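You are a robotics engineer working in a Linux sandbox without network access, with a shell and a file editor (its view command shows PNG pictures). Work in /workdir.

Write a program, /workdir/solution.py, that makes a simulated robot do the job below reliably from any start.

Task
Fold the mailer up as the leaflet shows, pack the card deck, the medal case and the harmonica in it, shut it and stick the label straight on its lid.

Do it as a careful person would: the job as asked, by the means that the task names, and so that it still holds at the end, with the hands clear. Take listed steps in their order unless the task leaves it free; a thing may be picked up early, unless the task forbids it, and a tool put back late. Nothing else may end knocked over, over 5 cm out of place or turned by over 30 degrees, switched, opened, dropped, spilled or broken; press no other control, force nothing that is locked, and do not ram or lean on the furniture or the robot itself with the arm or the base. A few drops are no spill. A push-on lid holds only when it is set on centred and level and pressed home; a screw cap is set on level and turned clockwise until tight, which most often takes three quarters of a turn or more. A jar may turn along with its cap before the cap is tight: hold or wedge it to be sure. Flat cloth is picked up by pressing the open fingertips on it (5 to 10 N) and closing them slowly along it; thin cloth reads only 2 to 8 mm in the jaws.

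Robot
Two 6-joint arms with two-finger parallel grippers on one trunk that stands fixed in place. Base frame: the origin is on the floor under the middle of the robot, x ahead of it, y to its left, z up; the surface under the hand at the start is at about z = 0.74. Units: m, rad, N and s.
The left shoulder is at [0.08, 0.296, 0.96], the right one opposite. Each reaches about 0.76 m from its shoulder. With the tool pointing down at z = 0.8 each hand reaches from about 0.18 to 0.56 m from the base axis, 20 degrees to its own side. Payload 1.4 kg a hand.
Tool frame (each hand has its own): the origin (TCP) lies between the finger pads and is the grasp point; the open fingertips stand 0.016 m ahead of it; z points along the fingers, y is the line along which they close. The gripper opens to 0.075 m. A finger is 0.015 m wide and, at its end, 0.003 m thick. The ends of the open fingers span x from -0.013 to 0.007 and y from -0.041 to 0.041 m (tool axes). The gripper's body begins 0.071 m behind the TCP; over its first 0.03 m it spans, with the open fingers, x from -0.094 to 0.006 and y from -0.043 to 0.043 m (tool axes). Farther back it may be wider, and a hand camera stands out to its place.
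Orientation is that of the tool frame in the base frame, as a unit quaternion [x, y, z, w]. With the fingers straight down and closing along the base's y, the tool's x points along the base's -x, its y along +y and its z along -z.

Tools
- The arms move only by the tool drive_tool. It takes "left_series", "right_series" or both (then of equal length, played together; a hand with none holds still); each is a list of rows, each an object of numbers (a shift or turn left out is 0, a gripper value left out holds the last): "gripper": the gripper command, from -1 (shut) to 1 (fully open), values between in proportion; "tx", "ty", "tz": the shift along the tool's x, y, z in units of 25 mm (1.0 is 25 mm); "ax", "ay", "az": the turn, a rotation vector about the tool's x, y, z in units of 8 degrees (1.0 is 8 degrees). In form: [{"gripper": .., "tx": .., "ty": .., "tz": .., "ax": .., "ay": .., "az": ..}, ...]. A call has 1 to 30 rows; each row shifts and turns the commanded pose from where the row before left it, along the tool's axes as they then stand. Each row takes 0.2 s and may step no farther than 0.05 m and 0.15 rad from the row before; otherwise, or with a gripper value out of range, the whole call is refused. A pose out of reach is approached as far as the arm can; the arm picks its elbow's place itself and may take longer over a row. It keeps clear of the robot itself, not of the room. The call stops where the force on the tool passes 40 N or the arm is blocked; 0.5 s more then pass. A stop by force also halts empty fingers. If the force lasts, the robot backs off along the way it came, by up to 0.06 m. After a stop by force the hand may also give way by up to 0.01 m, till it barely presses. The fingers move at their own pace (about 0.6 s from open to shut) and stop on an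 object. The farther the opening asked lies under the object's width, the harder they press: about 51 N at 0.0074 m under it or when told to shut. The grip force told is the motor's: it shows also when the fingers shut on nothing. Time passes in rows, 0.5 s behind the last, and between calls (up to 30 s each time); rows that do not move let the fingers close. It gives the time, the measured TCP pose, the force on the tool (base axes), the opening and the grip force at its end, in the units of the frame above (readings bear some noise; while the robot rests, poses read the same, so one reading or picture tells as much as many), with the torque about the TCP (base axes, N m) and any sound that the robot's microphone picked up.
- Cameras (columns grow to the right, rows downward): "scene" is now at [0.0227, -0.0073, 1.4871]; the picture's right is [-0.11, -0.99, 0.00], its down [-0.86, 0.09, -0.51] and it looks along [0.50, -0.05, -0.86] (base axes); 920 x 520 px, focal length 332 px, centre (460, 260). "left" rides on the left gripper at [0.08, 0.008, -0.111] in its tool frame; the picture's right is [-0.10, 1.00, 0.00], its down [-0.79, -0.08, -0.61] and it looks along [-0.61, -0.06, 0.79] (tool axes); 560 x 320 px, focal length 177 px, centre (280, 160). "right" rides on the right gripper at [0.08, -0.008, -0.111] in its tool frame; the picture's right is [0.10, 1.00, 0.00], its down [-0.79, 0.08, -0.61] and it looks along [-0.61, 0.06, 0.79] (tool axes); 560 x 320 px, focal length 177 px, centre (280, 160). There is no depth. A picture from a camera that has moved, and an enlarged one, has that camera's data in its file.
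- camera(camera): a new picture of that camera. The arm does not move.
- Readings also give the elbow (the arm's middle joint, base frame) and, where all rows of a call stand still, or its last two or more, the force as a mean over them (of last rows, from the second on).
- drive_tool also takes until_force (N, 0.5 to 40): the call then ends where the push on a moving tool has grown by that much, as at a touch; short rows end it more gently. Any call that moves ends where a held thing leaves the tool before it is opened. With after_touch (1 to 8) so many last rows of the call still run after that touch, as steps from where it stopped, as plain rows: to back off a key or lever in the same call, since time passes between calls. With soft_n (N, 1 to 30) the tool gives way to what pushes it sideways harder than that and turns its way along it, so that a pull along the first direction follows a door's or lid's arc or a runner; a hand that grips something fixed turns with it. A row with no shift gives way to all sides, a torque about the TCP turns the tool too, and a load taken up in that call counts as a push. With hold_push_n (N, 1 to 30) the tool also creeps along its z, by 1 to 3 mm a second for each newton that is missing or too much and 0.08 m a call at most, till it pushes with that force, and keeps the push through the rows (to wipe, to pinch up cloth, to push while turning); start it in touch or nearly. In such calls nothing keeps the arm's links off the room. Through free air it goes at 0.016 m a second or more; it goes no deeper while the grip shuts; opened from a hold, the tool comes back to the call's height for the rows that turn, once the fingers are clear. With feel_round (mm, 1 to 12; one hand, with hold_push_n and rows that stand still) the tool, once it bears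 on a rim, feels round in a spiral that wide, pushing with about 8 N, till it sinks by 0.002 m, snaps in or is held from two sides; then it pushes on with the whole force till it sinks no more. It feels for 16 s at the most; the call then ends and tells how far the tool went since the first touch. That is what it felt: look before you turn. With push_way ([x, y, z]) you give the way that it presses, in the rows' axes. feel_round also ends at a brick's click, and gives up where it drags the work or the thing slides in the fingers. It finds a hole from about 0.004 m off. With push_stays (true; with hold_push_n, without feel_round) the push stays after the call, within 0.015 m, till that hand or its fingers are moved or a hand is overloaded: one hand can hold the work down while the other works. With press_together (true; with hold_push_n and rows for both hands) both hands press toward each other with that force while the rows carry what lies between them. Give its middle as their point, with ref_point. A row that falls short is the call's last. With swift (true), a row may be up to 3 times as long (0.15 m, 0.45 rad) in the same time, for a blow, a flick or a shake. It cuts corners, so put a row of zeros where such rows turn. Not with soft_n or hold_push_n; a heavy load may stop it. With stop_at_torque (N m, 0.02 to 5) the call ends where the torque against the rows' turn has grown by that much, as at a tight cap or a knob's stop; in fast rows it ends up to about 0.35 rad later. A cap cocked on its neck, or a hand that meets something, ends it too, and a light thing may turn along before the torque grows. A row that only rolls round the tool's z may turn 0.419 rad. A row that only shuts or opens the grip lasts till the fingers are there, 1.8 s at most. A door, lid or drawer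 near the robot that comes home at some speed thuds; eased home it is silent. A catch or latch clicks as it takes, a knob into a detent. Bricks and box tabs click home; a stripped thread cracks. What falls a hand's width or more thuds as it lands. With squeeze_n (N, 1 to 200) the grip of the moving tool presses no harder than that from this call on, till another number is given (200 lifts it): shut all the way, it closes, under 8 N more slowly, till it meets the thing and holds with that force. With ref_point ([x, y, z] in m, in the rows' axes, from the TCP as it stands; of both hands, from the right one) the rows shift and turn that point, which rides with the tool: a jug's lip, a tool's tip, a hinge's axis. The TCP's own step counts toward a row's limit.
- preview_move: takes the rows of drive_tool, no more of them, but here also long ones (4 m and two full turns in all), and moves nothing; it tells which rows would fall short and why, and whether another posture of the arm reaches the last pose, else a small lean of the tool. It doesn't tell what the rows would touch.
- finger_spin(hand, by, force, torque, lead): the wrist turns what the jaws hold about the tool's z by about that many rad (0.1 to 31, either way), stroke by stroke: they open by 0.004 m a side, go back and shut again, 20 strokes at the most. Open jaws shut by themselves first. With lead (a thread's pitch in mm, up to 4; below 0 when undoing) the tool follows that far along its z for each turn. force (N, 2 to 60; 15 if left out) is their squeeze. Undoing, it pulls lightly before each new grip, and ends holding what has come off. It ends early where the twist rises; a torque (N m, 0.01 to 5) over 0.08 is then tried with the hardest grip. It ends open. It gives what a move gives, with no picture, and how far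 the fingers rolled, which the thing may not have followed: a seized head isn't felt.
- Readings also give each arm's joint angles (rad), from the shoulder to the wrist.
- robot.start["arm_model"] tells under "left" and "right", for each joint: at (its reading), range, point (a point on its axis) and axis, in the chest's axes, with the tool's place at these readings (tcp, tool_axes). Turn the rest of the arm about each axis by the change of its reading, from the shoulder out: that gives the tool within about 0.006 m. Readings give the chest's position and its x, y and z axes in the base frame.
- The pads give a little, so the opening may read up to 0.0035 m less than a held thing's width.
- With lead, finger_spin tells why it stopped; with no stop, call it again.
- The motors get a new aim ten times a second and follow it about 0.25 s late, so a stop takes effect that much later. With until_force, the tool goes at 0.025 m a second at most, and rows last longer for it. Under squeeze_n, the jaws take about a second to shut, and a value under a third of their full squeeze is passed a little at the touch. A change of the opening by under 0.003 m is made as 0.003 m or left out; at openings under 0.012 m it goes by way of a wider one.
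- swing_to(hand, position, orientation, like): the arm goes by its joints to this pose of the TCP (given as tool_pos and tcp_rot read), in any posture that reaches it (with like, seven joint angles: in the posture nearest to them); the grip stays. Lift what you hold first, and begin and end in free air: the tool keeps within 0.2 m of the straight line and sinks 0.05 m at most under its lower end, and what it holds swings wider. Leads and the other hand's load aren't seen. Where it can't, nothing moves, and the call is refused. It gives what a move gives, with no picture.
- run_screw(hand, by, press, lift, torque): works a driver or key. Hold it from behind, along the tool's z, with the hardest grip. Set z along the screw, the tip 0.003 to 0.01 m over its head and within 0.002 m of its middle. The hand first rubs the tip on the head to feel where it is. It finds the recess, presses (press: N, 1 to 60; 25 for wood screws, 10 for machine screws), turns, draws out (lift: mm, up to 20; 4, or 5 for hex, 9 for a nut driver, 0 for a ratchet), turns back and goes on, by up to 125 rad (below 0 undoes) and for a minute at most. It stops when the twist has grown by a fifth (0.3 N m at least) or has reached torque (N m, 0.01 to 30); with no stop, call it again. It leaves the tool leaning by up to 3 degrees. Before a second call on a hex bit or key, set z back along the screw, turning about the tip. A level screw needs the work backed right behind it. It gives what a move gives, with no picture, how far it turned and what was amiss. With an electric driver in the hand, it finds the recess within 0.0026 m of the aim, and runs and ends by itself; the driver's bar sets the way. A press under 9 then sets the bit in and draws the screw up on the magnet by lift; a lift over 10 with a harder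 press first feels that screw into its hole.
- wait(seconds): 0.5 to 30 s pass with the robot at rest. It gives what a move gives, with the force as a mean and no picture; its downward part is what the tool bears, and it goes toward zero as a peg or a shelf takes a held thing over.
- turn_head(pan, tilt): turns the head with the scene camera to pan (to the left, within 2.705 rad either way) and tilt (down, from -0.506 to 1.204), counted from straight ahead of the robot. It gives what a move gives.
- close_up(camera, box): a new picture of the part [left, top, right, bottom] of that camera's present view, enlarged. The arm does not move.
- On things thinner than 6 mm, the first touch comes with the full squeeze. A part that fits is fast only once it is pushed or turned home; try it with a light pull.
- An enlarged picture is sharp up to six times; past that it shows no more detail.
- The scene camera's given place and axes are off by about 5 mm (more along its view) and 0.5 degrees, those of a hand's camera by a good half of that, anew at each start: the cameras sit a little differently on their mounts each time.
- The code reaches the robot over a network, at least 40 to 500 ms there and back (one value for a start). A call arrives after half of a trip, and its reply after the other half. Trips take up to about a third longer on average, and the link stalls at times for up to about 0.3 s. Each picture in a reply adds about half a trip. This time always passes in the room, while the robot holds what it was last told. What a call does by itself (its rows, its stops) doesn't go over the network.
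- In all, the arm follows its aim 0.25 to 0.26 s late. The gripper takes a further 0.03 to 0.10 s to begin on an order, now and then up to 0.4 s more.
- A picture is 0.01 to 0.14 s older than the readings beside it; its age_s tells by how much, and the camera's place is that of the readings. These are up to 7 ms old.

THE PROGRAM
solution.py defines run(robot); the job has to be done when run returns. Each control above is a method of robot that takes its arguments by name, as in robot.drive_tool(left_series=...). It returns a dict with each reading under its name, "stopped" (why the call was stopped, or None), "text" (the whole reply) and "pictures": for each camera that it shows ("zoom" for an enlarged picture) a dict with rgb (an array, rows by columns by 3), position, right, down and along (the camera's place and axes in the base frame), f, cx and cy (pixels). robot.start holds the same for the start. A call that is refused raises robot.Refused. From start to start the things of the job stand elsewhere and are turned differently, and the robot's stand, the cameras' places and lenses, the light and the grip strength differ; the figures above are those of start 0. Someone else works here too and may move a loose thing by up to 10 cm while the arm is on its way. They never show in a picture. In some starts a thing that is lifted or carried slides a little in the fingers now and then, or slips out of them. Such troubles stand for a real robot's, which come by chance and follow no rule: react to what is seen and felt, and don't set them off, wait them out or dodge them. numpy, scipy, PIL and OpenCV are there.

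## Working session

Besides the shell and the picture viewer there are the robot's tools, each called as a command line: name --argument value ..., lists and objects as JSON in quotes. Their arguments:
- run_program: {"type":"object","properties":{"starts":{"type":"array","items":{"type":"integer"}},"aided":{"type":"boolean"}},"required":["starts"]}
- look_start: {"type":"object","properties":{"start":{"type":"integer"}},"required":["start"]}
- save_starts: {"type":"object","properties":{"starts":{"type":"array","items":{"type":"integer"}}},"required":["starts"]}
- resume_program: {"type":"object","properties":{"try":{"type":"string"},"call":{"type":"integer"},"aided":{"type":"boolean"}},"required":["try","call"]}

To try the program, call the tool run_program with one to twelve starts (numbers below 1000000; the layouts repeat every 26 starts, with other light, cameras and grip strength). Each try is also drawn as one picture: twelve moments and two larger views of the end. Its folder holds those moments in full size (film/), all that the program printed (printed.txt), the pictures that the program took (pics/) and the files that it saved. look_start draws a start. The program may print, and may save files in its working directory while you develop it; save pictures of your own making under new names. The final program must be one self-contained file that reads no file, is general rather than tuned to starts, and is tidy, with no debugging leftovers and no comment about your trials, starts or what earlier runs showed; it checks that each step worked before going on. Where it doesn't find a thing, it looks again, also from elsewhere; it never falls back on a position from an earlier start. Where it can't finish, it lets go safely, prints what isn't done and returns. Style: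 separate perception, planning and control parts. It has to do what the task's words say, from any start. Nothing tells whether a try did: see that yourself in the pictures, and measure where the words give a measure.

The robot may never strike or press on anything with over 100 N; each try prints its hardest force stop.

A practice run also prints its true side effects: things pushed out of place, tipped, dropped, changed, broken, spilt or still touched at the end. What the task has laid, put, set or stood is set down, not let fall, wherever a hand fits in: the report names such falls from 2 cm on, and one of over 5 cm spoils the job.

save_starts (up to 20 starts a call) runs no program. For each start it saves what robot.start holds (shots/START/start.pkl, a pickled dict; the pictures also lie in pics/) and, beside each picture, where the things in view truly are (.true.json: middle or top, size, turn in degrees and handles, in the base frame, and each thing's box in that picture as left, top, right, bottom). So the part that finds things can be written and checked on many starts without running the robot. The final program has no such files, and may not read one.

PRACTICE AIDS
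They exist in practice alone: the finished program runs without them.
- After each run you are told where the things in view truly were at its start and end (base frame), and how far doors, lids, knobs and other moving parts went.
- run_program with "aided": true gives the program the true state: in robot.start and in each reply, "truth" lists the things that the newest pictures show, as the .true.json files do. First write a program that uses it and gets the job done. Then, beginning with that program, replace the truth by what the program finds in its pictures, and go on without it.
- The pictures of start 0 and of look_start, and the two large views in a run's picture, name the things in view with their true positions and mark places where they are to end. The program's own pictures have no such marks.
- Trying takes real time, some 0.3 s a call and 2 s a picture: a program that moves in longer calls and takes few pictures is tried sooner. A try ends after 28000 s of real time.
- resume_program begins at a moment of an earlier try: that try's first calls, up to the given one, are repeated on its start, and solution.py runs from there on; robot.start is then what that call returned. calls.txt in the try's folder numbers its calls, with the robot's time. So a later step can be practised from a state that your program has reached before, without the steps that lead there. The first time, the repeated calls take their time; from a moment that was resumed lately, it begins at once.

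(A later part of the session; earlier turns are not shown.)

```bash
cd /workdir; cat src/g2_survey.py; grep -n "def side_closing" -A25 src/e2_strokes.py; grep -n "def side_clasp" -A25 src/e2_strokes.py
```

```text
# ======================================================================
# The job: finding things and calibrating
# ======================================================================

LOOKOUTS = ((0.22, 0.41, 1.01), (0.33, 0.17, 1.0), (0.4, 0.42, 0.96), (0.23, 0.24, 1.0))
FLAT = [0.3] * len(CREASES)


def look_out(bench, lookout):
    for side in SIDES:
        bench.park(side, lookout)
    return bench.eyes.overview()


def measure_blank(bench, rough):
    view = bench.eyes.close_up(place(rough.pose, OUTLINE), 0.03)
    bench.room.mailer, wrong = fit_mailer([view], rough, np.r_[0.01, 0.01, 2.4, FLAT], rough)
    return view, wrong


def find_mailer(bench):
    """Find the table and the flat blank on it, and set the head's camera right by the blank."""
    bench.control.take(bench.robot.turn_head(pan=0, tilt=1.05))
    for lookout in LOOKOUTS:
        view = look_out(bench, lookout)
        bench.room.table, depth = find_table(view)
        rough, score = find_blank(view)
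        depth = max(depth, place(rough.pose, OUTLINE)[:, 0].max() + 0.02)
        right, left = np.percentile(bench.room.table.corners[:, 1], [0, 100])
        bench.room.blocks.update({"leaflet": Block((depth + 0.1, 0, TABLE_Z), 0, (0.2, 2, 0.5)),
                                  "left end": Block((0.5, max(left, 0.5) + 0.12, TABLE_Z), 0, (2, 0.2, 2)),
                                  "right end": Block((0.5, min(right, -0.5) - 0.15, TABLE_Z), 0, (2, 0.2, 0.2))})
        if score > 0.45:
            view, wrong = measure_blank(bench, rough)
            if locate_camera(view, bench.mailer, np.repeat([0.006, 0.009], 3)) is not None:
                bench.eyes.scene_correction = view.pose @ inverse(view.stated)
                return
    raise Setback("the mailer is not to be seen")


def find_mailer_again(bench, creases):
    """With the hands away, look for the mailer ever farther from where and how it should be."""
    def near(mailer, spread, slid):
        bench.room.mailer = mailer
        return bench.measure({name: (mailer.angles[name], spread) for name in creases}, (), slid)

    look_out(bench, LOOKOUTS[0])
    guess, fits = bench.mailer, []
    for spread, slid in ((20, 0.015), (30, 0.03), (20, 0.06), (45, 0.03), (30, 0.08), (45, 0.05)):
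        fits.append(near(guess, spread, slid))
        for narrowed in (slid / 3, 0.004):
            fits.append(near(min(fits, key=lambda fit: fit[1])[0], spread, narrowed))
        mailer, wrong = min(fits, key=lambda fit: fit[1])
        if wrong < 0.05:
            break
    bench.room.mailer = mailer
    bench.look({name: (mailer.angles[name], 5) for name in creases})


def calibrate(bench, side):
    """Learn an arm's errors from what its camera sees of the flat blank."""
    hand, eyes, blank = bench.hands[side], bench.eyes, bench.mailer
    sightings = []
    for q in plan_sightings(bench.room, side, eyes.mounts[side], 9):
        pose = hand.arm.true_tool(q)
        bench.travel(side, Waypoint(pose[:3, :3], place(pose, TIP), opening=WIDE_OPEN), 0.05, exact=False)
        view = eyes.from_hand(side)
        information = locate_camera(view, blank, np.repeat([0.015, 0.05] if len(sightings) < 3 else [0.01, 0.025], 3))
        if information is not None:
            sightings.append((hand.q, view.pose, information))
            hand.arm.errors, misfits = fit_arm(hand.arm, eyes.mounts[side], sightings)
    bench.park(side, LOOKOUTS[0])
    measure_blank(bench, find_blank(eyes.overview())[0])
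    moved = np.abs(bench.mailer.pose - blank.pose)
    if moved[:2, 3].max() > 0.002 or moved[0, :2].max() > 0.01:
        raise Setback("the mailer has moved")
    if len(sightings) < 6 or np.median(misfits) > 2.5:
        raise Setback(f"the {side} hand's camera does not agree with its arm")


def sight_thing(bench, name, view, middle, half):
    """Note where an item or the label lies, if the view shows it well enough."""
    room = bench.room
    if name == "label":
        label, score = find_feeder(view, middle, half)
        if score > 0.5:
            bench.label = label
            room.blocks.update(feeder_blocks(label))
    else:
        others = [block for other, block in room.blocks.items() if other != name and other in (*ITEMS, "feeder", "label")]
        item, score = find_item(view, name, middle, half, hidden_by(view, room.mailer, others))
        if score > 0.5:
            known = room.blocks.get(name, item)
            room.blocks[name] = Block(item.centre, known.yaw + wrap(item.yaw - known.yaw, 180), item.size)
    return score > 0.5


def find_things(bench, names):
    """Look for things all over the table, from the head and then from the hands, with the arms here and there."""
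    def found(name, view, closer):
        if not sight_thing(bench, name, view, (0.47, 0), (0.33, 0.68)):
            return False
        middle = bench.label[:3, 3] if name == "label" else bench.room.blocks[name].centre
        return sight_thing(bench, name, bench.eyes.close_up(middle, 0.11) if closer else view, middle, (0.03, 0.03))

    for from_head in (True, False):
        for lookout in LOOKOUTS:
            overview = look_out(bench, lookout)
            for view in [overview] if from_head else map(bench.eyes.from_hand, SIDES):
                names = [name for name in names if not found(name, view, from_head)]
                if not names:
                    return
    raise Setback("not to be seen: " + ", ".join(names))
196:def side_closing(mailer, side):
197-    """Round the foot of the clasped side with open jaws; shut there; the palm on the wall's top, and on its inner edge."""
198-    sign, inward, camera = SIGN[side], mailer.way(-SIGN[side], 0, 0), mailer.way(0, -1, 0)
199-    low = hand_axes(inward, 0, camera, 38)
200-    return (Waypoint(low, mailer.point(sign * 0.084, 0.024, 0.016), opening=0.036),
201-            Waypoint(low, mailer.point(sign * 0.095, 0.024, 0.016), opening=0),
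202-            Waypoint(hand_axes(inward, 0, camera, 40), mailer.point(sign * 0.095, -0.034, 0.076), PALM, 0),
203-            Waypoint(hand_axes(inward, -10, camera, 40), mailer.point(sign * 0.0898, -0.034, 0.076), PALM, 0.021))
171:def side_clasp(mailer, side):
172-    """The jaws straddle the rolled side, set its outer wall upright and close its inner wall down on the ears."""
173-    sign, inward, camera = SIGN[side], mailer.way(-SIGN[side], 0, 0), mailer.way(0, -1, 0)
174-    outer = mailer.angles[side + " outer wall"]
175-    bend = roll_angle(mailer, side) - outer
176-    most_lean = np.interp(bend, [70, 100], [42, 62])
177-    rows = [(outer + bend, outer, 0.005, 0.007), (outer + bend + 8, min(outer + 8, 90), 0, 0.007),
178-            (max(90, outer + 9) + bend, 90, -0.002, 0.006), (max(210, 104 + bend), 90, -0.002, 0)]
179-    path = []
180-    for total, outer, gap, lift in ramp(rows, 8):
181-        frames = rolled(mailer, side, outer, min(0.8 * (total - outer), 50 + (total - outer) / 4), total).frames()
182-        outside = place(frames[side + " outer wall"], [sign * 0.148, 0.008, -CARD / 2 - gap])
183-        inside, up = place(frames[side + " inner wall"], [sign * 0.212, 0.008, -CARD / 2]), -frames[side + " inner wall"][:3, 2]
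184-        span = inside + up * lift - outside
185-        lean, opening = np.degrees(np.arctan2(span[2], span @ inward)), min(np.linalg.norm(span), WIDE_OPEN)
186-        axes = hand_axes(inward, min(lean, most_lean), camera, 26)
187-        tip = inside + up * (lift * np.clip((most_lean - lean) / 8 + 1, 0, 1) + max(gap, 0))
188-        path.append(Waypoint(axes, tip, fingertip(axes, inward, opening), opening))
189-    for bend, z, tilt in ((130, 0.046, 28), (140, 0.038, 32), (150, 0.03, 36), (158, 0.024, 40)):
190-        axes, slant = hand_axes(inward, 0, camera, tilt), np.radians(180 - bend)
191-        opening = 0.0084 + (0.074 - z) * np.tan(slant) + 0.0015 / np.cos(slant)
192-        path.append(Waypoint(axes, mailer.point(sign * 0.098, 0.008, z), fingertip(axes, -inward, opening), opening))
193-    return path
194-
195-
196-def side_closing(mailer, side):
```

```bash
cd /workdir; grep -n "def lock_side" -A45 old/src17/g4_walls.py; ls -t exp | head; for s in 76 73 66; do grep -n " STOP " -m1 -B6 -A4 runs/092_start$s/log.txt | cut -c1-200; done
```

```text
210:def lock_side(bench, side):
211-    """Close the rolled side round the ears and press its tabs home."""
212-    control, path = bench.control, side_clasp(bench.mailer, side)
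213-    around, shut, palm, leant = side_closing(bench.mailer, side)
214-    bench.travel(side, path[0].drawn_back(0.045))
215-    control.move(side, *path, around)
216-    control.move(side, *[shut] * 5, pace=0.004)
217-    control.grip(side, 4)
218-    control.move(side, *[palm.but(force=-force * EZ) for force in (8, 16, 16, 3)])
219-    control.settings, free = {"squeeze_n": 200}, leant.but(opening=0.036)
220-    control.move(side, *[leant.but(force=-force * EZ) for force in (3, 3, 12, 24, 24)], *[free.but(force=-24 * EZ)] * 3,
221-                 free, free.but(0.01 * EZ), free.but(0.09 * EZ), pace=0.012)
222-    bench.look(expect_side(side, (85, 85, 85), (15, 15, 15)), [side])
223-
224-
225-def press_top(bench, side):
226-    press = top_press(bench.mailer, side)
227-    bench.travel(side, press.but(0.02 * EZ))
228-    bench.control.move(side, press, *[press.but(force=-24 * EZ)] * 2, press, press.but(0.04 * EZ))
229-
230-
231-def side_closed(mailer, side):
232-    return mailer.angles[side + " outer wall"] > 80 and roll_angle(mailer, side) > 245
233-
234-
235-def fold_side(bench, side):
236-    """Fold in a side's two ears and roll its double wall over them, till its two tabs have clicked home."""
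237-    if min(bench.mailer.angles[wall] for wall in WALL_HANDS) < 55:
238-        fold_long_walls(bench)
239-    hold_box_at(bench, OTHER[side], bench.stations[side])
240-    if roll_angle(bench.mailer, side) < 45:
241-        for ear in (" back ear", " front ear"):
242-            fold_ear(bench, side, side + ear)
243-        if bench.mailer.angles["back wall"] < 81:
244-            straighten_back_wall(bench, side)
245-        bench.control.clicks = 0
246-    for _ in range(3):
247-        if not side_closed(bench.mailer, side):
248-            roll_side(bench, side)
249-            lock_side(bench, side)
250-        if side_closed(bench.mailer, side):
251-            if bench.control.clicks < 2:
252-                press_top(bench, side)
253-            return bench.let_go(OTHER[side])
254-    raise Setback(f"the {side} side does not lock")
inj.py
tl.py
lk.py
ear0.py
ear.py
palm.py
l4.py
l3.py
l1.py
l2.py
185-   318 go_under l at(-68 0 64) miss(3 -0 -1) F(-1 -0 -5) w39
186-   320 roll_side l at(-65 -1 172) miss(0 1 0) F(-0 -0 1) w40
187-  LOOK 322 0.420 0.004 -90.1 e+1,-0,-0.1 w0.02 LOW=51 LWT=42 LIW=15(12) RFE=85(90) RBE=83(90) RWT=85(94)
188-   326 lock_side l at(-81 25 20) miss(-3 -1 -4) F(-0 1 -2) w36
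189-   327 lock_side l at(-93 27 21) miss(-2 -3 -5) F(0 1 -2) w8
190-   TEXT 328 stopped in row 17 (left hand): the force on the tool passed its limit at 70 N (the readings are from after the stop); the commanded pose is now the measured one
191:   STOP 328 stopped in row 17 (left hand): the force on the tool passed its limit at 70 N (the readings are from after the stop); the commanded pose is now the measured one
192-  SETBACK 330 a move was stopped: stopped in row 17 (left hand): the force on the tool passed its limit at 70 N (the readings are from after the stop); the commanded pose is now the measured one <
193-   331 let_go l at(-91 29 21) miss(-1 -1 -1) F(0 0 -1) w31
194-   332 let_go l at(-92 -5 57) miss(-0 0 1) F(-0 -1 2) w31
195-   333 let_go r at(48 -57 48) miss(-0 0 -0) F(1 -0 1) w18
118-   214 go_under r at(65 2 60) miss(-0 -2 2) F(2 -1 -3) w39
119-   216 roll_side r at(65 1 173) miss(-0 -1 -0) F(-0 -0 0) w40
120-  LOOK 218 0.409 -0.001 -99.9 e+9,-1,-0.9 w0.02 ROW=48 RWT=54 RIW=9(25)
121-   222 lock_side r at(80 27 22) miss(4 -3 -6) F(-0 1 -3) w35
122-   223 lock_side r at(92 28 21) miss(3 -4 -5) F(-1 1 -3) w8
123-   TEXT 224 stopped in row 16 (right hand): the force on the tool passed its limit at 60 N (the readings are from after the stop); the commanded pose is now the measured one
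124:   STOP 224 stopped in row 16 (right hand): the force on the tool passed its limit at 60 N (the readings are from after the stop); the commanded pose is now the measured one
125-  SETBACK 226 a move was stopped: stopped in row 16 (right hand): the force on the tool passed its limit at 60 N (the readings are from after the stop); the commanded pose is now the measured one 
126-   227 let_go l at(-46 -57 48) miss(-0 -0 -0) F(0 0 -1) w17
127-   228 let_go l at(-80 -59 85) miss(-0 1 -0) F(-1 -0 2) w17
128-   229 let_go r at(86 30 22) miss(2 -1 -1) F(0 0 -0) w32
192-   323 roll_side l at(-64 -1 172) miss(-0 1 0) F(-0 -0 1) w40
193-  LOOK 325 0.423 0.002 -90.3 e+3,+0,-0.3 w0.04 LOW=46 LWT=41 LIW=15 RFE=85(90) RBE=84(90) RWT=85(94)
194-   329 lock_side l at(-80 26 21) miss(-4 -2 -5) F(0 2 -3) w36
195-   330 lock_side l at(-93 26 22) miss(-2 -2 -6) F(0 1 -2) w9
196-   TEXT 331 heard: click, click
197-   TEXT 331 stopped in row 18 (left hand): the force on the tool passed its limit at 49 N (the readings are from after the stop); the commanded pose is now the measured one
198:   STOP 331 stopped in row 18 (left hand): the force on the tool passed its limit at 49 N (the readings are from after the stop); the commanded pose is now the measured one
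199-  SETBACK 333 a move was stopped: stopped in row 18 (left hand): the force on the tool passed its limit at 49 N (the readings are from after the stop); the commanded pose is now the measured one <
200-   334 let_go l at(-93 24 14) miss(-0 0 -0) F(0 -0 0) w34
201-   335 let_go l at(-93 -8 52) miss(-0 -0 0) F(-0 -0 0) w34
202-   336 let_go r at(48 -59 48) miss(-0 0 0) F(0 0 0) w18
```

```bash
cd /workdir; sed -n 320,324p runs/092_start61/calls.txt | cut -c1-300; sed -n 326,330p runs/092_start76/calls.txt | cut -c1-300;  sed -n 222,226p runs/092_start73/calls.txt | cut -c1-300; for s in 72 52 53 54; do grep -A8 "lock_side l at(-8[01]" runs/092_start$s/log.txt | cut -c1-160; done; cat exp/lk.py; cat dev/h2.py
```

```text
320 824.3 s drive_tool
321 826.3 s drive_tool
322 830.3 s drive_tool
323 831.1 s swing_to
324 831.9 s swing_to
326 854.4 s drive_tool
327 856.4 s drive_tool
328 860.3 s drive_tool
329 861.1 s swing_to
330 862.0 s swing_to
222 574.0 s drive_tool
223 576.0 s drive_tool
224 579.7 s drive_tool
225 580.5 s swing_to
226 581.2 s swing_to
   304 lock_side l at(-81 27 22) miss(-3 -3 -6) F(0 1 -3) w34
   305 lock_side l at(-93 27 22) miss(-2 -3 -6) F(0 1 -2) w9
   TEXT 306 heard: click, click
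   306 lock_side l at(-96 -41 72) miss(1 7 4) F(0 2 -26) w12
   308 lock_side l at(-91 -34 166) miss(1 0 0) F(-0 -1 2) w36
  LOOK 310 0.422 0.002 -90.8 e-3,+6,+1.2 w0.03 LBE=82(90) LOW=89(90) LWT=88(95) LIW=87(85) RFE=85(90) RWT=86(94)
   311 let_go r at(56 -60 60) miss(3 -1 -3) F(0 0 -1) w29
   312 let_go r at(94 -63 95) miss(-1 0 -0) F(-0 0 0) w29
CHECKPOINT 8 312 pics 75 t 838 cpu 64
   376 lock_side l at(-80 26 20) miss(-4 -2 -4) F(-0 1 -3) w37
   377 lock_side l at(-93 27 21) miss(-2 -3 -5) F(0 1 -2) w9
   TEXT 378 heard: click, click
   378 lock_side l at(-95 -39 74) miss(-0 5 2) F(-1 1 -25) w12
   380 lock_side l at(-91 -34 166) miss(1 0 -0) F(-0 -1 1) w36
  LOOK 382 0.421 0.001 -90.8 e-1,-2,-0.8 w0.00 LBE=84(90) LLW=4(-0) LOW=90(90) LWT=90(95) LIW=95(85) RFE=85(90) RWT=87(94)
   383 let_go r at(58 -59 60) miss(2 -1 -2) F(-0 0 -0) w29
   384 let_go r at(94 -60 95) miss(-0 -0 -1) F(0 -0 1) w29
CHECKPOINT 8 384 pics 88 t 1105 cpu 73
def TT(b, tag):
    b.eyes.close_up(b.mailer.point(.06, 0, .05), .11); got=b.robot.fresh; keep(b,1)
    h=b.hands['right']
    log('   PROBE',b.robot.n,tag,' '.join('%s=%.1f'%(short(n),b.robot.T['mailer '+n]['now']) for n in ('back wall','front wall','right back ear','right front ear','right outer wall','right wall top','right inner wall') if 'mailer '+n in got),'miss',mm(h.miss()),'w',mm(h.opening),'clicks',b.control.clicks)
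EARMAX=152
def ear_touches(mailer, ear):
    crease, start = PANELS[ear], mailer.angles[ear]
    spot = np.array([0.139 * crease.outward[0], 0.074 if crease.parent == "back wall" else -0.074, -CARD / 2])
    touches = []
    for angle in np.r_[start - 18, np.linspace(start, EARMAX, 19)]:
        giving = np.interp(angle, [0, 90, 140], [0, 3, 4]) * (crease.parent == "back wall")
        shape = mailer.folded({ear: angle, "back wall": mailer.angles["back wall"] + giving})
        T = shape.frames()[ear]
        force = 1.7 * np.clip((angle - start + 5) / 25, 0, 1) * (T[:3, 2] + EZ * np.interp(angle, [50, 90, 130], [0.3, 0, -0.2]))
        touches.append(Touch(place(T, spot), T[:3, 2], force, shape if touches else mailer))
    return touches

def run(robot):
    b = bench = make_bench(robot); BENCHES.append(b); side='right'; control=b.control
    def G(tag): log('      G',tag,b.robot.n,np.round(b.robot.last['right_contact_force']),b.robot.last['right_grip_force'],b.robot.last['right_width'],'clicks',control.clicks)
    try:
        path = side_clasp(bench.mailer, side); n=len(path)
        around, shut, palm, leant = side_closing(bench.mailer, side)
        bench.travel(side, path[0].drawn_back(0.045))
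        control.move(side, *path, around)
        for o in (0.006,0.007,0.008,0.009,0.010,0.012):
            control.move(side, *[shut] * 5, pace=0.004); G('shut')
            control.move(side, *[shut.but(opening=o)] * 1); G('a%s'%o)
            control.move(side, *[shut.but(opening=o)] * 4); G('b%s'%o); TT(b,'o%s'%o)
        control.move(side, *[shut] * 5, pace=0.004); G('shut')
        control.move(side, *[palm.but(force=-force * EZ) for force in (8, 16, 24, 24)]); G('palm')
        for o in (0.008,0.009,0.010,0.012):
            control.move(side, *[palm.but(force=-24*EZ,opening=o)] * 4); G('p%s'%o); TT(b,'p%s'%o)
            if control.clicks: break
            control.move(side, *[palm.but(force=-3*EZ)] * 5)
            control.move(side, *[palm.but(force=-force * EZ) for force in (8, 16, 24, 24)])
        free = leant.but(opening=0.036)
        control.move(side, *[leant.but(force=-force * EZ) for force in (3, 3, 12, 24, 24)]); TT(b,'leant')
        control.move(side, *[free.but(force=-24 * EZ)] * 4); TT(b,'free24')
        control.move(side, free, free.but(0.01 * EZ), free.but(0.09 * EZ), pace=0.012); TT(b,'end')
    except Exception: log(traceback.format_exc()[-600:])


# ---------------------------------------------------------------- dev harness
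import pickle, base64, time, traceback
np.set_printoptions(suppress=True, linewidth=200)
LOG = open('log.txt', 'w')
def log(*a): print(*a, file=LOG, flush=True)
def mm(v): return np.round(np.asarray(v) * 1e3, 1) if np.ndim(v) else round(float(v) * 1e3, 1)
def short(n): return ''.join(w[0] for w in n.split()).upper() if n != 'lid' else 'LID'
class Spy:
    def __init__(s, robot, n0=0):
        s._r = robot; s.start = robot.start; s.Refused = robot.Refused; s.n = n0; s.T = {}; s.fresh = {}; s.last = robot.start; s.seen = set(); s.pics = 0
        s.note(robot.start)
    def note(s, r):
        t = r.get('truth') or []
        if isinstance(t, dict): t = t.get('things', [])
        if t: s.fresh = {x['name']: x for x in t}; s.T.update(s.fresh)
        for l in r.get('text', '').split('\n'):
            if l.strip() and not l.startswith(('time', 'left_', 'right_', 'chest', 'head pan', 'left joints allow', 'stops so far', 'right joints allow', 'taken')) and 'of its own' not in l and 'pic' not in l:
                log('   TEXT', s.n, l[:200])
        if r.get('stopped'): log('   STOP', s.n, r['stopped'])
    def __getattr__(s, name):
        f = getattr(s._r, name)
        def call(**k):
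            try: r = f(**k)
            except s.Refused as e: log('   REFUSED', s.n, name, str(e)[:200]); raise
            s.n += 1; s.note(r); s.pics += name in ('camera', 'close_up')
            if 'left_tool_pos' in r: s.last = r
            return r
        return call
def freeze(o, memo):
    if isinstance(o, Spy): return ('@robot',)
    if isinstance(o, dict): return {k: freeze(v, memo) for k, v in o.items()}
    if isinstance(o, list): return [freeze(v, memo) for v in o]
    if type(o).__name__ in globals() and hasattr(o, '__dict__'):
        if id(o) in memo: return ('@ref', id(o))
        memo[id(o)] = 1
        return ('@obj', id(o), type(o).__name__, {k: freeze(v, memo) for k, v in vars(o).items() if not (isinstance(o, View) and np.size(v) > 999)})
    return o
def thaw(o, memo):
    if isinstance(o, dict): return {k: thaw(v, memo) for k, v in o.items()}
    if isinstance(o, list): return [thaw(v, memo) for v in o]
    if isinstance(o, tuple) and len(o) and isinstance(o[0], str) and o[0][0] == '@':
        if o[0] == '@robot': return memo['robot']
        if o[0] == '@obj':
            x = memo[o[1]] = object.__new__(globals()[o[2]]); vars(x).update(thaw(o[3], memo))
        return memo[o[1]]
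    return o
def checkpoint(b, name):
    pickle.dump({'n': b.robot.n, 'T': b.robot.T, 'name': name, 'bench': freeze(b, {})}, open(f'cp_{name}.pkl', 'wb'))
    log('CHECKPOINT', name, b.robot.n, 'pics', b.robot.pics, 't %.0f' % b.robot.last.get('time', 0), 'cpu %.0f' % time.process_time())
def make_bench(robot):
    global STATE
    if robot.start['time'] < 1: return Bench(Spy(robot))
    def off(x):
        b = thaw(pickle.loads(base64.b64decode(x))['bench'], {'robot': None})
        return sum(np.abs(b.hands[s].read_pose[:3, 3] - robot.start[s + '_tool_pos']).sum() for s in SIDES)
    STATE = min(STATES, key=off)
    st = pickle.loads(base64.b64decode(STATE)); spy = Spy(robot, st['n']); spy.T = st['T']
    b = thaw(st['bench'], {'robot': spy}); vars(b).setdefault('tipped', 0); vars(b).setdefault('lost', None)
    for m in (b.mailer, *(b.stations or {}).values()): m.angles.setdefault('base', 0)
    for h in b.hands.values(): vars(h).setdefault('barred', [])
    return b
def log_things(b):
    T = b.robot.T
    for n, P, per in [('mailer', b.mailer.pose, 360), ('label', b.label, 360)] + [(n, b.room.blocks[n].pose, 180) for n in ITEMS if n in b.room.blocks]:
        if n in T and P is not None: log('  THING', n, np.round(P[:2, 3], 3), '%.0f' % yaw_of(P), 'err', mm(P[:2, 3] - T[n]['centre'][:2]), '%.1f' % wrap(yaw_of(P) - T[n]['yaw'], per))
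def angles_text(m, T, doubt=None, fresh=()):
    out = []
    for n in CREASES:
        t = T.get('mailer ' + n, {}).get('now') if 'mailer ' + n in fresh else None; a = m.angles[n]
        if n in (doubt or {}) or (t is not None and abs(t - a) > 3) or (t is None and doubt is None and abs(a) > 3):
            out.append('%s=%.0f' % (short(n), a) + ('' if t is None else '(%.0f)' % t) + ('?%.0f' % doubt[n] if n in (doubt or {}) and doubt[n] > 2 else ''))
    return ' '.join(out)
_measure = Bench.measure
def measure(s, expected, hands, slid):
    fresh = set(); note = s.robot.note
    def note2(r): note(r); fresh.update(s.robot.fresh)
    s.robot.note = note2; m, wrong = _measure(s, expected, hands, slid); del s.robot.note; t = s.robot.T.get('mailer')
    log('  LOOK', s.robot.n, '%.3f %.3f %.1f' % (m.x, m.y, m.yaw), 'e%+.0f,%+.0f,%+.1f' % (*mm(np.subtract((m.x, m.y), t['centre'][:2])), wrap(m.yaw - t['yaw'])) if t else '', 'w%.2f' % wrong, angles_text(m, s.robot.T, {n: 0 for n in expected}, fresh))
    old, s.room.mailer = s.mailer, m; keep(s, 1 + len(hands)); s.room.mailer = old
    return m, wrong
Bench.measure = measure
def trace(name, show=lambda r, *a: ''):
    f = globals()[name]
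    def g(*a, **k):
        b = next((x for x in a if isinstance(x, Bench)), None); n = b.robot.n if b else ''
        r = f(*a, **k); log(' ', name, n, *[x for x in a if isinstance(x, str)], show(r, *a)); return r
    globals()[name] = g
def vec(v): return '(' + ' '.join('%.2f' % x for x in v) + ')'
trace('plan_transfer', lambda r, *a: '%s m%.0f to %s' % (r[0], r[3] * 1e3, vec(r[2][:2, 3])))
trace('plan_pokes', lambda r, *a: 'm%.0f' % (r[1] * 1e3))
trace('plan_stations', lambda r, *a: ' '.join(vec(m.numbers()[:3]) for m in r[0].values()))
trace('measure_blank', lambda r, b, m: '%.3f %.3f %.1f' % tuple(b.mailer.numbers()[:3]) + ' w%.2f' % r[1])
trace('plan_drag', lambda r, room, st: r and '%d/%d span %.2f to %s' % (len(r['left']), len(st), np.linalg.norm(r['left'][0] - r['right'][0]), vec(st[len(r['left']) - 1].numbers()[:3])))
trace('plan_hold', lambda r, *a: r[0] and 'F%.0f o%.0f m%.0f' % (-r[0].force[2], r[0].opening * 1e3, r[1] * 1e3))
trace('plan_label', lambda r, *a: '%s %s %s %s' % (*r[:3], vec(r[3].numbers()[:3])))
trace('label_on_lid', lambda r, b: (r is not None and '%s %.1f' % (mm(r[:2, 3]), yaw_of(r)), {k: v for k, v in b.robot.T.get('label', {}).items() if k in ('centre', 'yaw', 'tilt', 'foot_top_z')}))
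trace('find_item', lambda r, *a: '%s %.0f s%.2f' % (vec(r[0].centre[:2]), r[0].yaw, r[1]))
for _n in ('draw_item', 'move_item', 'straighten_back_wall'): trace(_n)
_view = View.__init__
def view_init(s, picture, *a): _view(s, picture, *a); s.rgb = picture['rgb']; SHOWN.append(s); del SHOWN[:-3]
View.__init__ = view_init; SHOWN = []; BENCHES = []
def overlay(v, b):
    im = np.ascontiguousarray((255 * (v.rgb[..., ::-1] / 255.) ** .8).astype(np.uint8)); k = 920 / im.shape[1]; im = cv2.resize(im, (920, 520), interpolation=cv2.INTER_CUBIC)
    def dots(P, c):
        for p in v.pixels(P[(P - v.eye) @ v.pose[:3, 2] > .02]): cv2.circle(im, tuple(int(x) for x in np.clip((p + .5) * k, -9, 999)), 1, c, -1)
    F = stacked_frames(b.mailer.numbers()); P = np.einsum('nij,nj->ni', F[RIM.panel][:, :3, :3], RIM.points) + F[RIM.panel][:, :3, 3]
    dots(P[nearness(F, v.eye, P - v.eye) < 1 + .004 / np.linalg.norm(P - v.eye, axis=1)], (255, 255, 0))
    for h in b.hands.values(): dots(place(h.pose, [TIP + [x, y * h.opening / 2, 0] for x in (-.005, 0, .005) for y in (-1, 1)]), (0, 0, 255))
    return im
def keep(b, count):
    if not isinstance(b.robot._r.start.get('truth'), type(None)) or 1:
        for i, v in enumerate(SHOWN[-count:]): cv2.imwrite('ov_%03d_%d.jpg' % (b.robot.n, i), overlay(v, b), [1, 85])
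def snap(b, *cams):
    for c in cams: b.eyes.from_hand(c) if isinstance(c, str) and c in SIDES else b.eyes.close_up(b.mailer.point(0, 0, .05), .16) if isinstance(c, str) else b.eyes.close_up(c, .06)
    keep(b, len(cams)); log('  SNAP', b.robot.n, angles_text(b.mailer, b.robot.T, None, b.robot.fresh))
def st(b, side, tag=''):
    h = b.hands[side]; I = inverse(b.mailer.pose); r = lambda v: '(' + ' '.join('%.0f' % x for x in v) + ')'
    log(f"   {b.robot.n:3d} {tag} {side[0]} at{r(1e3 * place(I, place(h.pose, h.goal.point)))} miss{r(1e3 * I[:3, :3] @ h.miss())} F{r(I[:3, :3] @ h.force())} w{h.opening * 1e3:.0f}")
_follow = Controller.follow; VERBOSE = [0]
def follow(s, pace=0.008, **paths):
    _follow(s, pace, **paths)
    if VERBOSE[0] and BENCHES:
        name = [f.name for f in traceback.extract_stack() if f.name not in ('follow', 'move', 'g')][-1]
        for side in paths: st(BENCHES[-1], side, name)
Controller.follow = follow
_init = Setback.__init__
def setback_init(s, *a):
    Exception.__init__(s, *a); log('  SETBACK', BENCHES[-1].robot.n if BENCHES else '', *a, '<', ' '.join(f.name for f in traceback.extract_stack()[-7:-1] if f.name not in ('g', '<lambda>', 'follow', 'move', 'play', 'go', 'run', 'carry_out')))
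Setback.__init__ = setback_init
def go(robot, last=99, tries=None):
    global TRIES
    TRIES = tries or TRIES
    b = make_bench(robot); BENCHES.append(b); k0 = int(pickle.loads(base64.b64decode(STATE))['name'].split('_')[0]) if 'STATE' in globals() else 0
    vars(b.control).setdefault('clicks', 0)
    if b.stations and 'lid' not in b.stations: b.stations['lid'] = Mailer(.425, 0, -90)
    try:
        for k, (name, step, creases) in enumerate(STEPS[:last + 1]):
            if k < k0: continue
            if k > max(2, k0): checkpoint(b, str(k))
            log('==', k, name); trouble = carry_out(b, step, creases)
            if trouble: log('GAVE UP', k, trouble); print('GAVE UP', k, trouble); b.stand_back(); return
        checkpoint(b, str(k + 1)); print('DONE', k)
    except Exception: log('FAILED', b.robot.n, ''.join(l for l in traceback.format_exc().splitlines(True) if not l.startswith('    '))[-700:]); print('CRASH', k)
```

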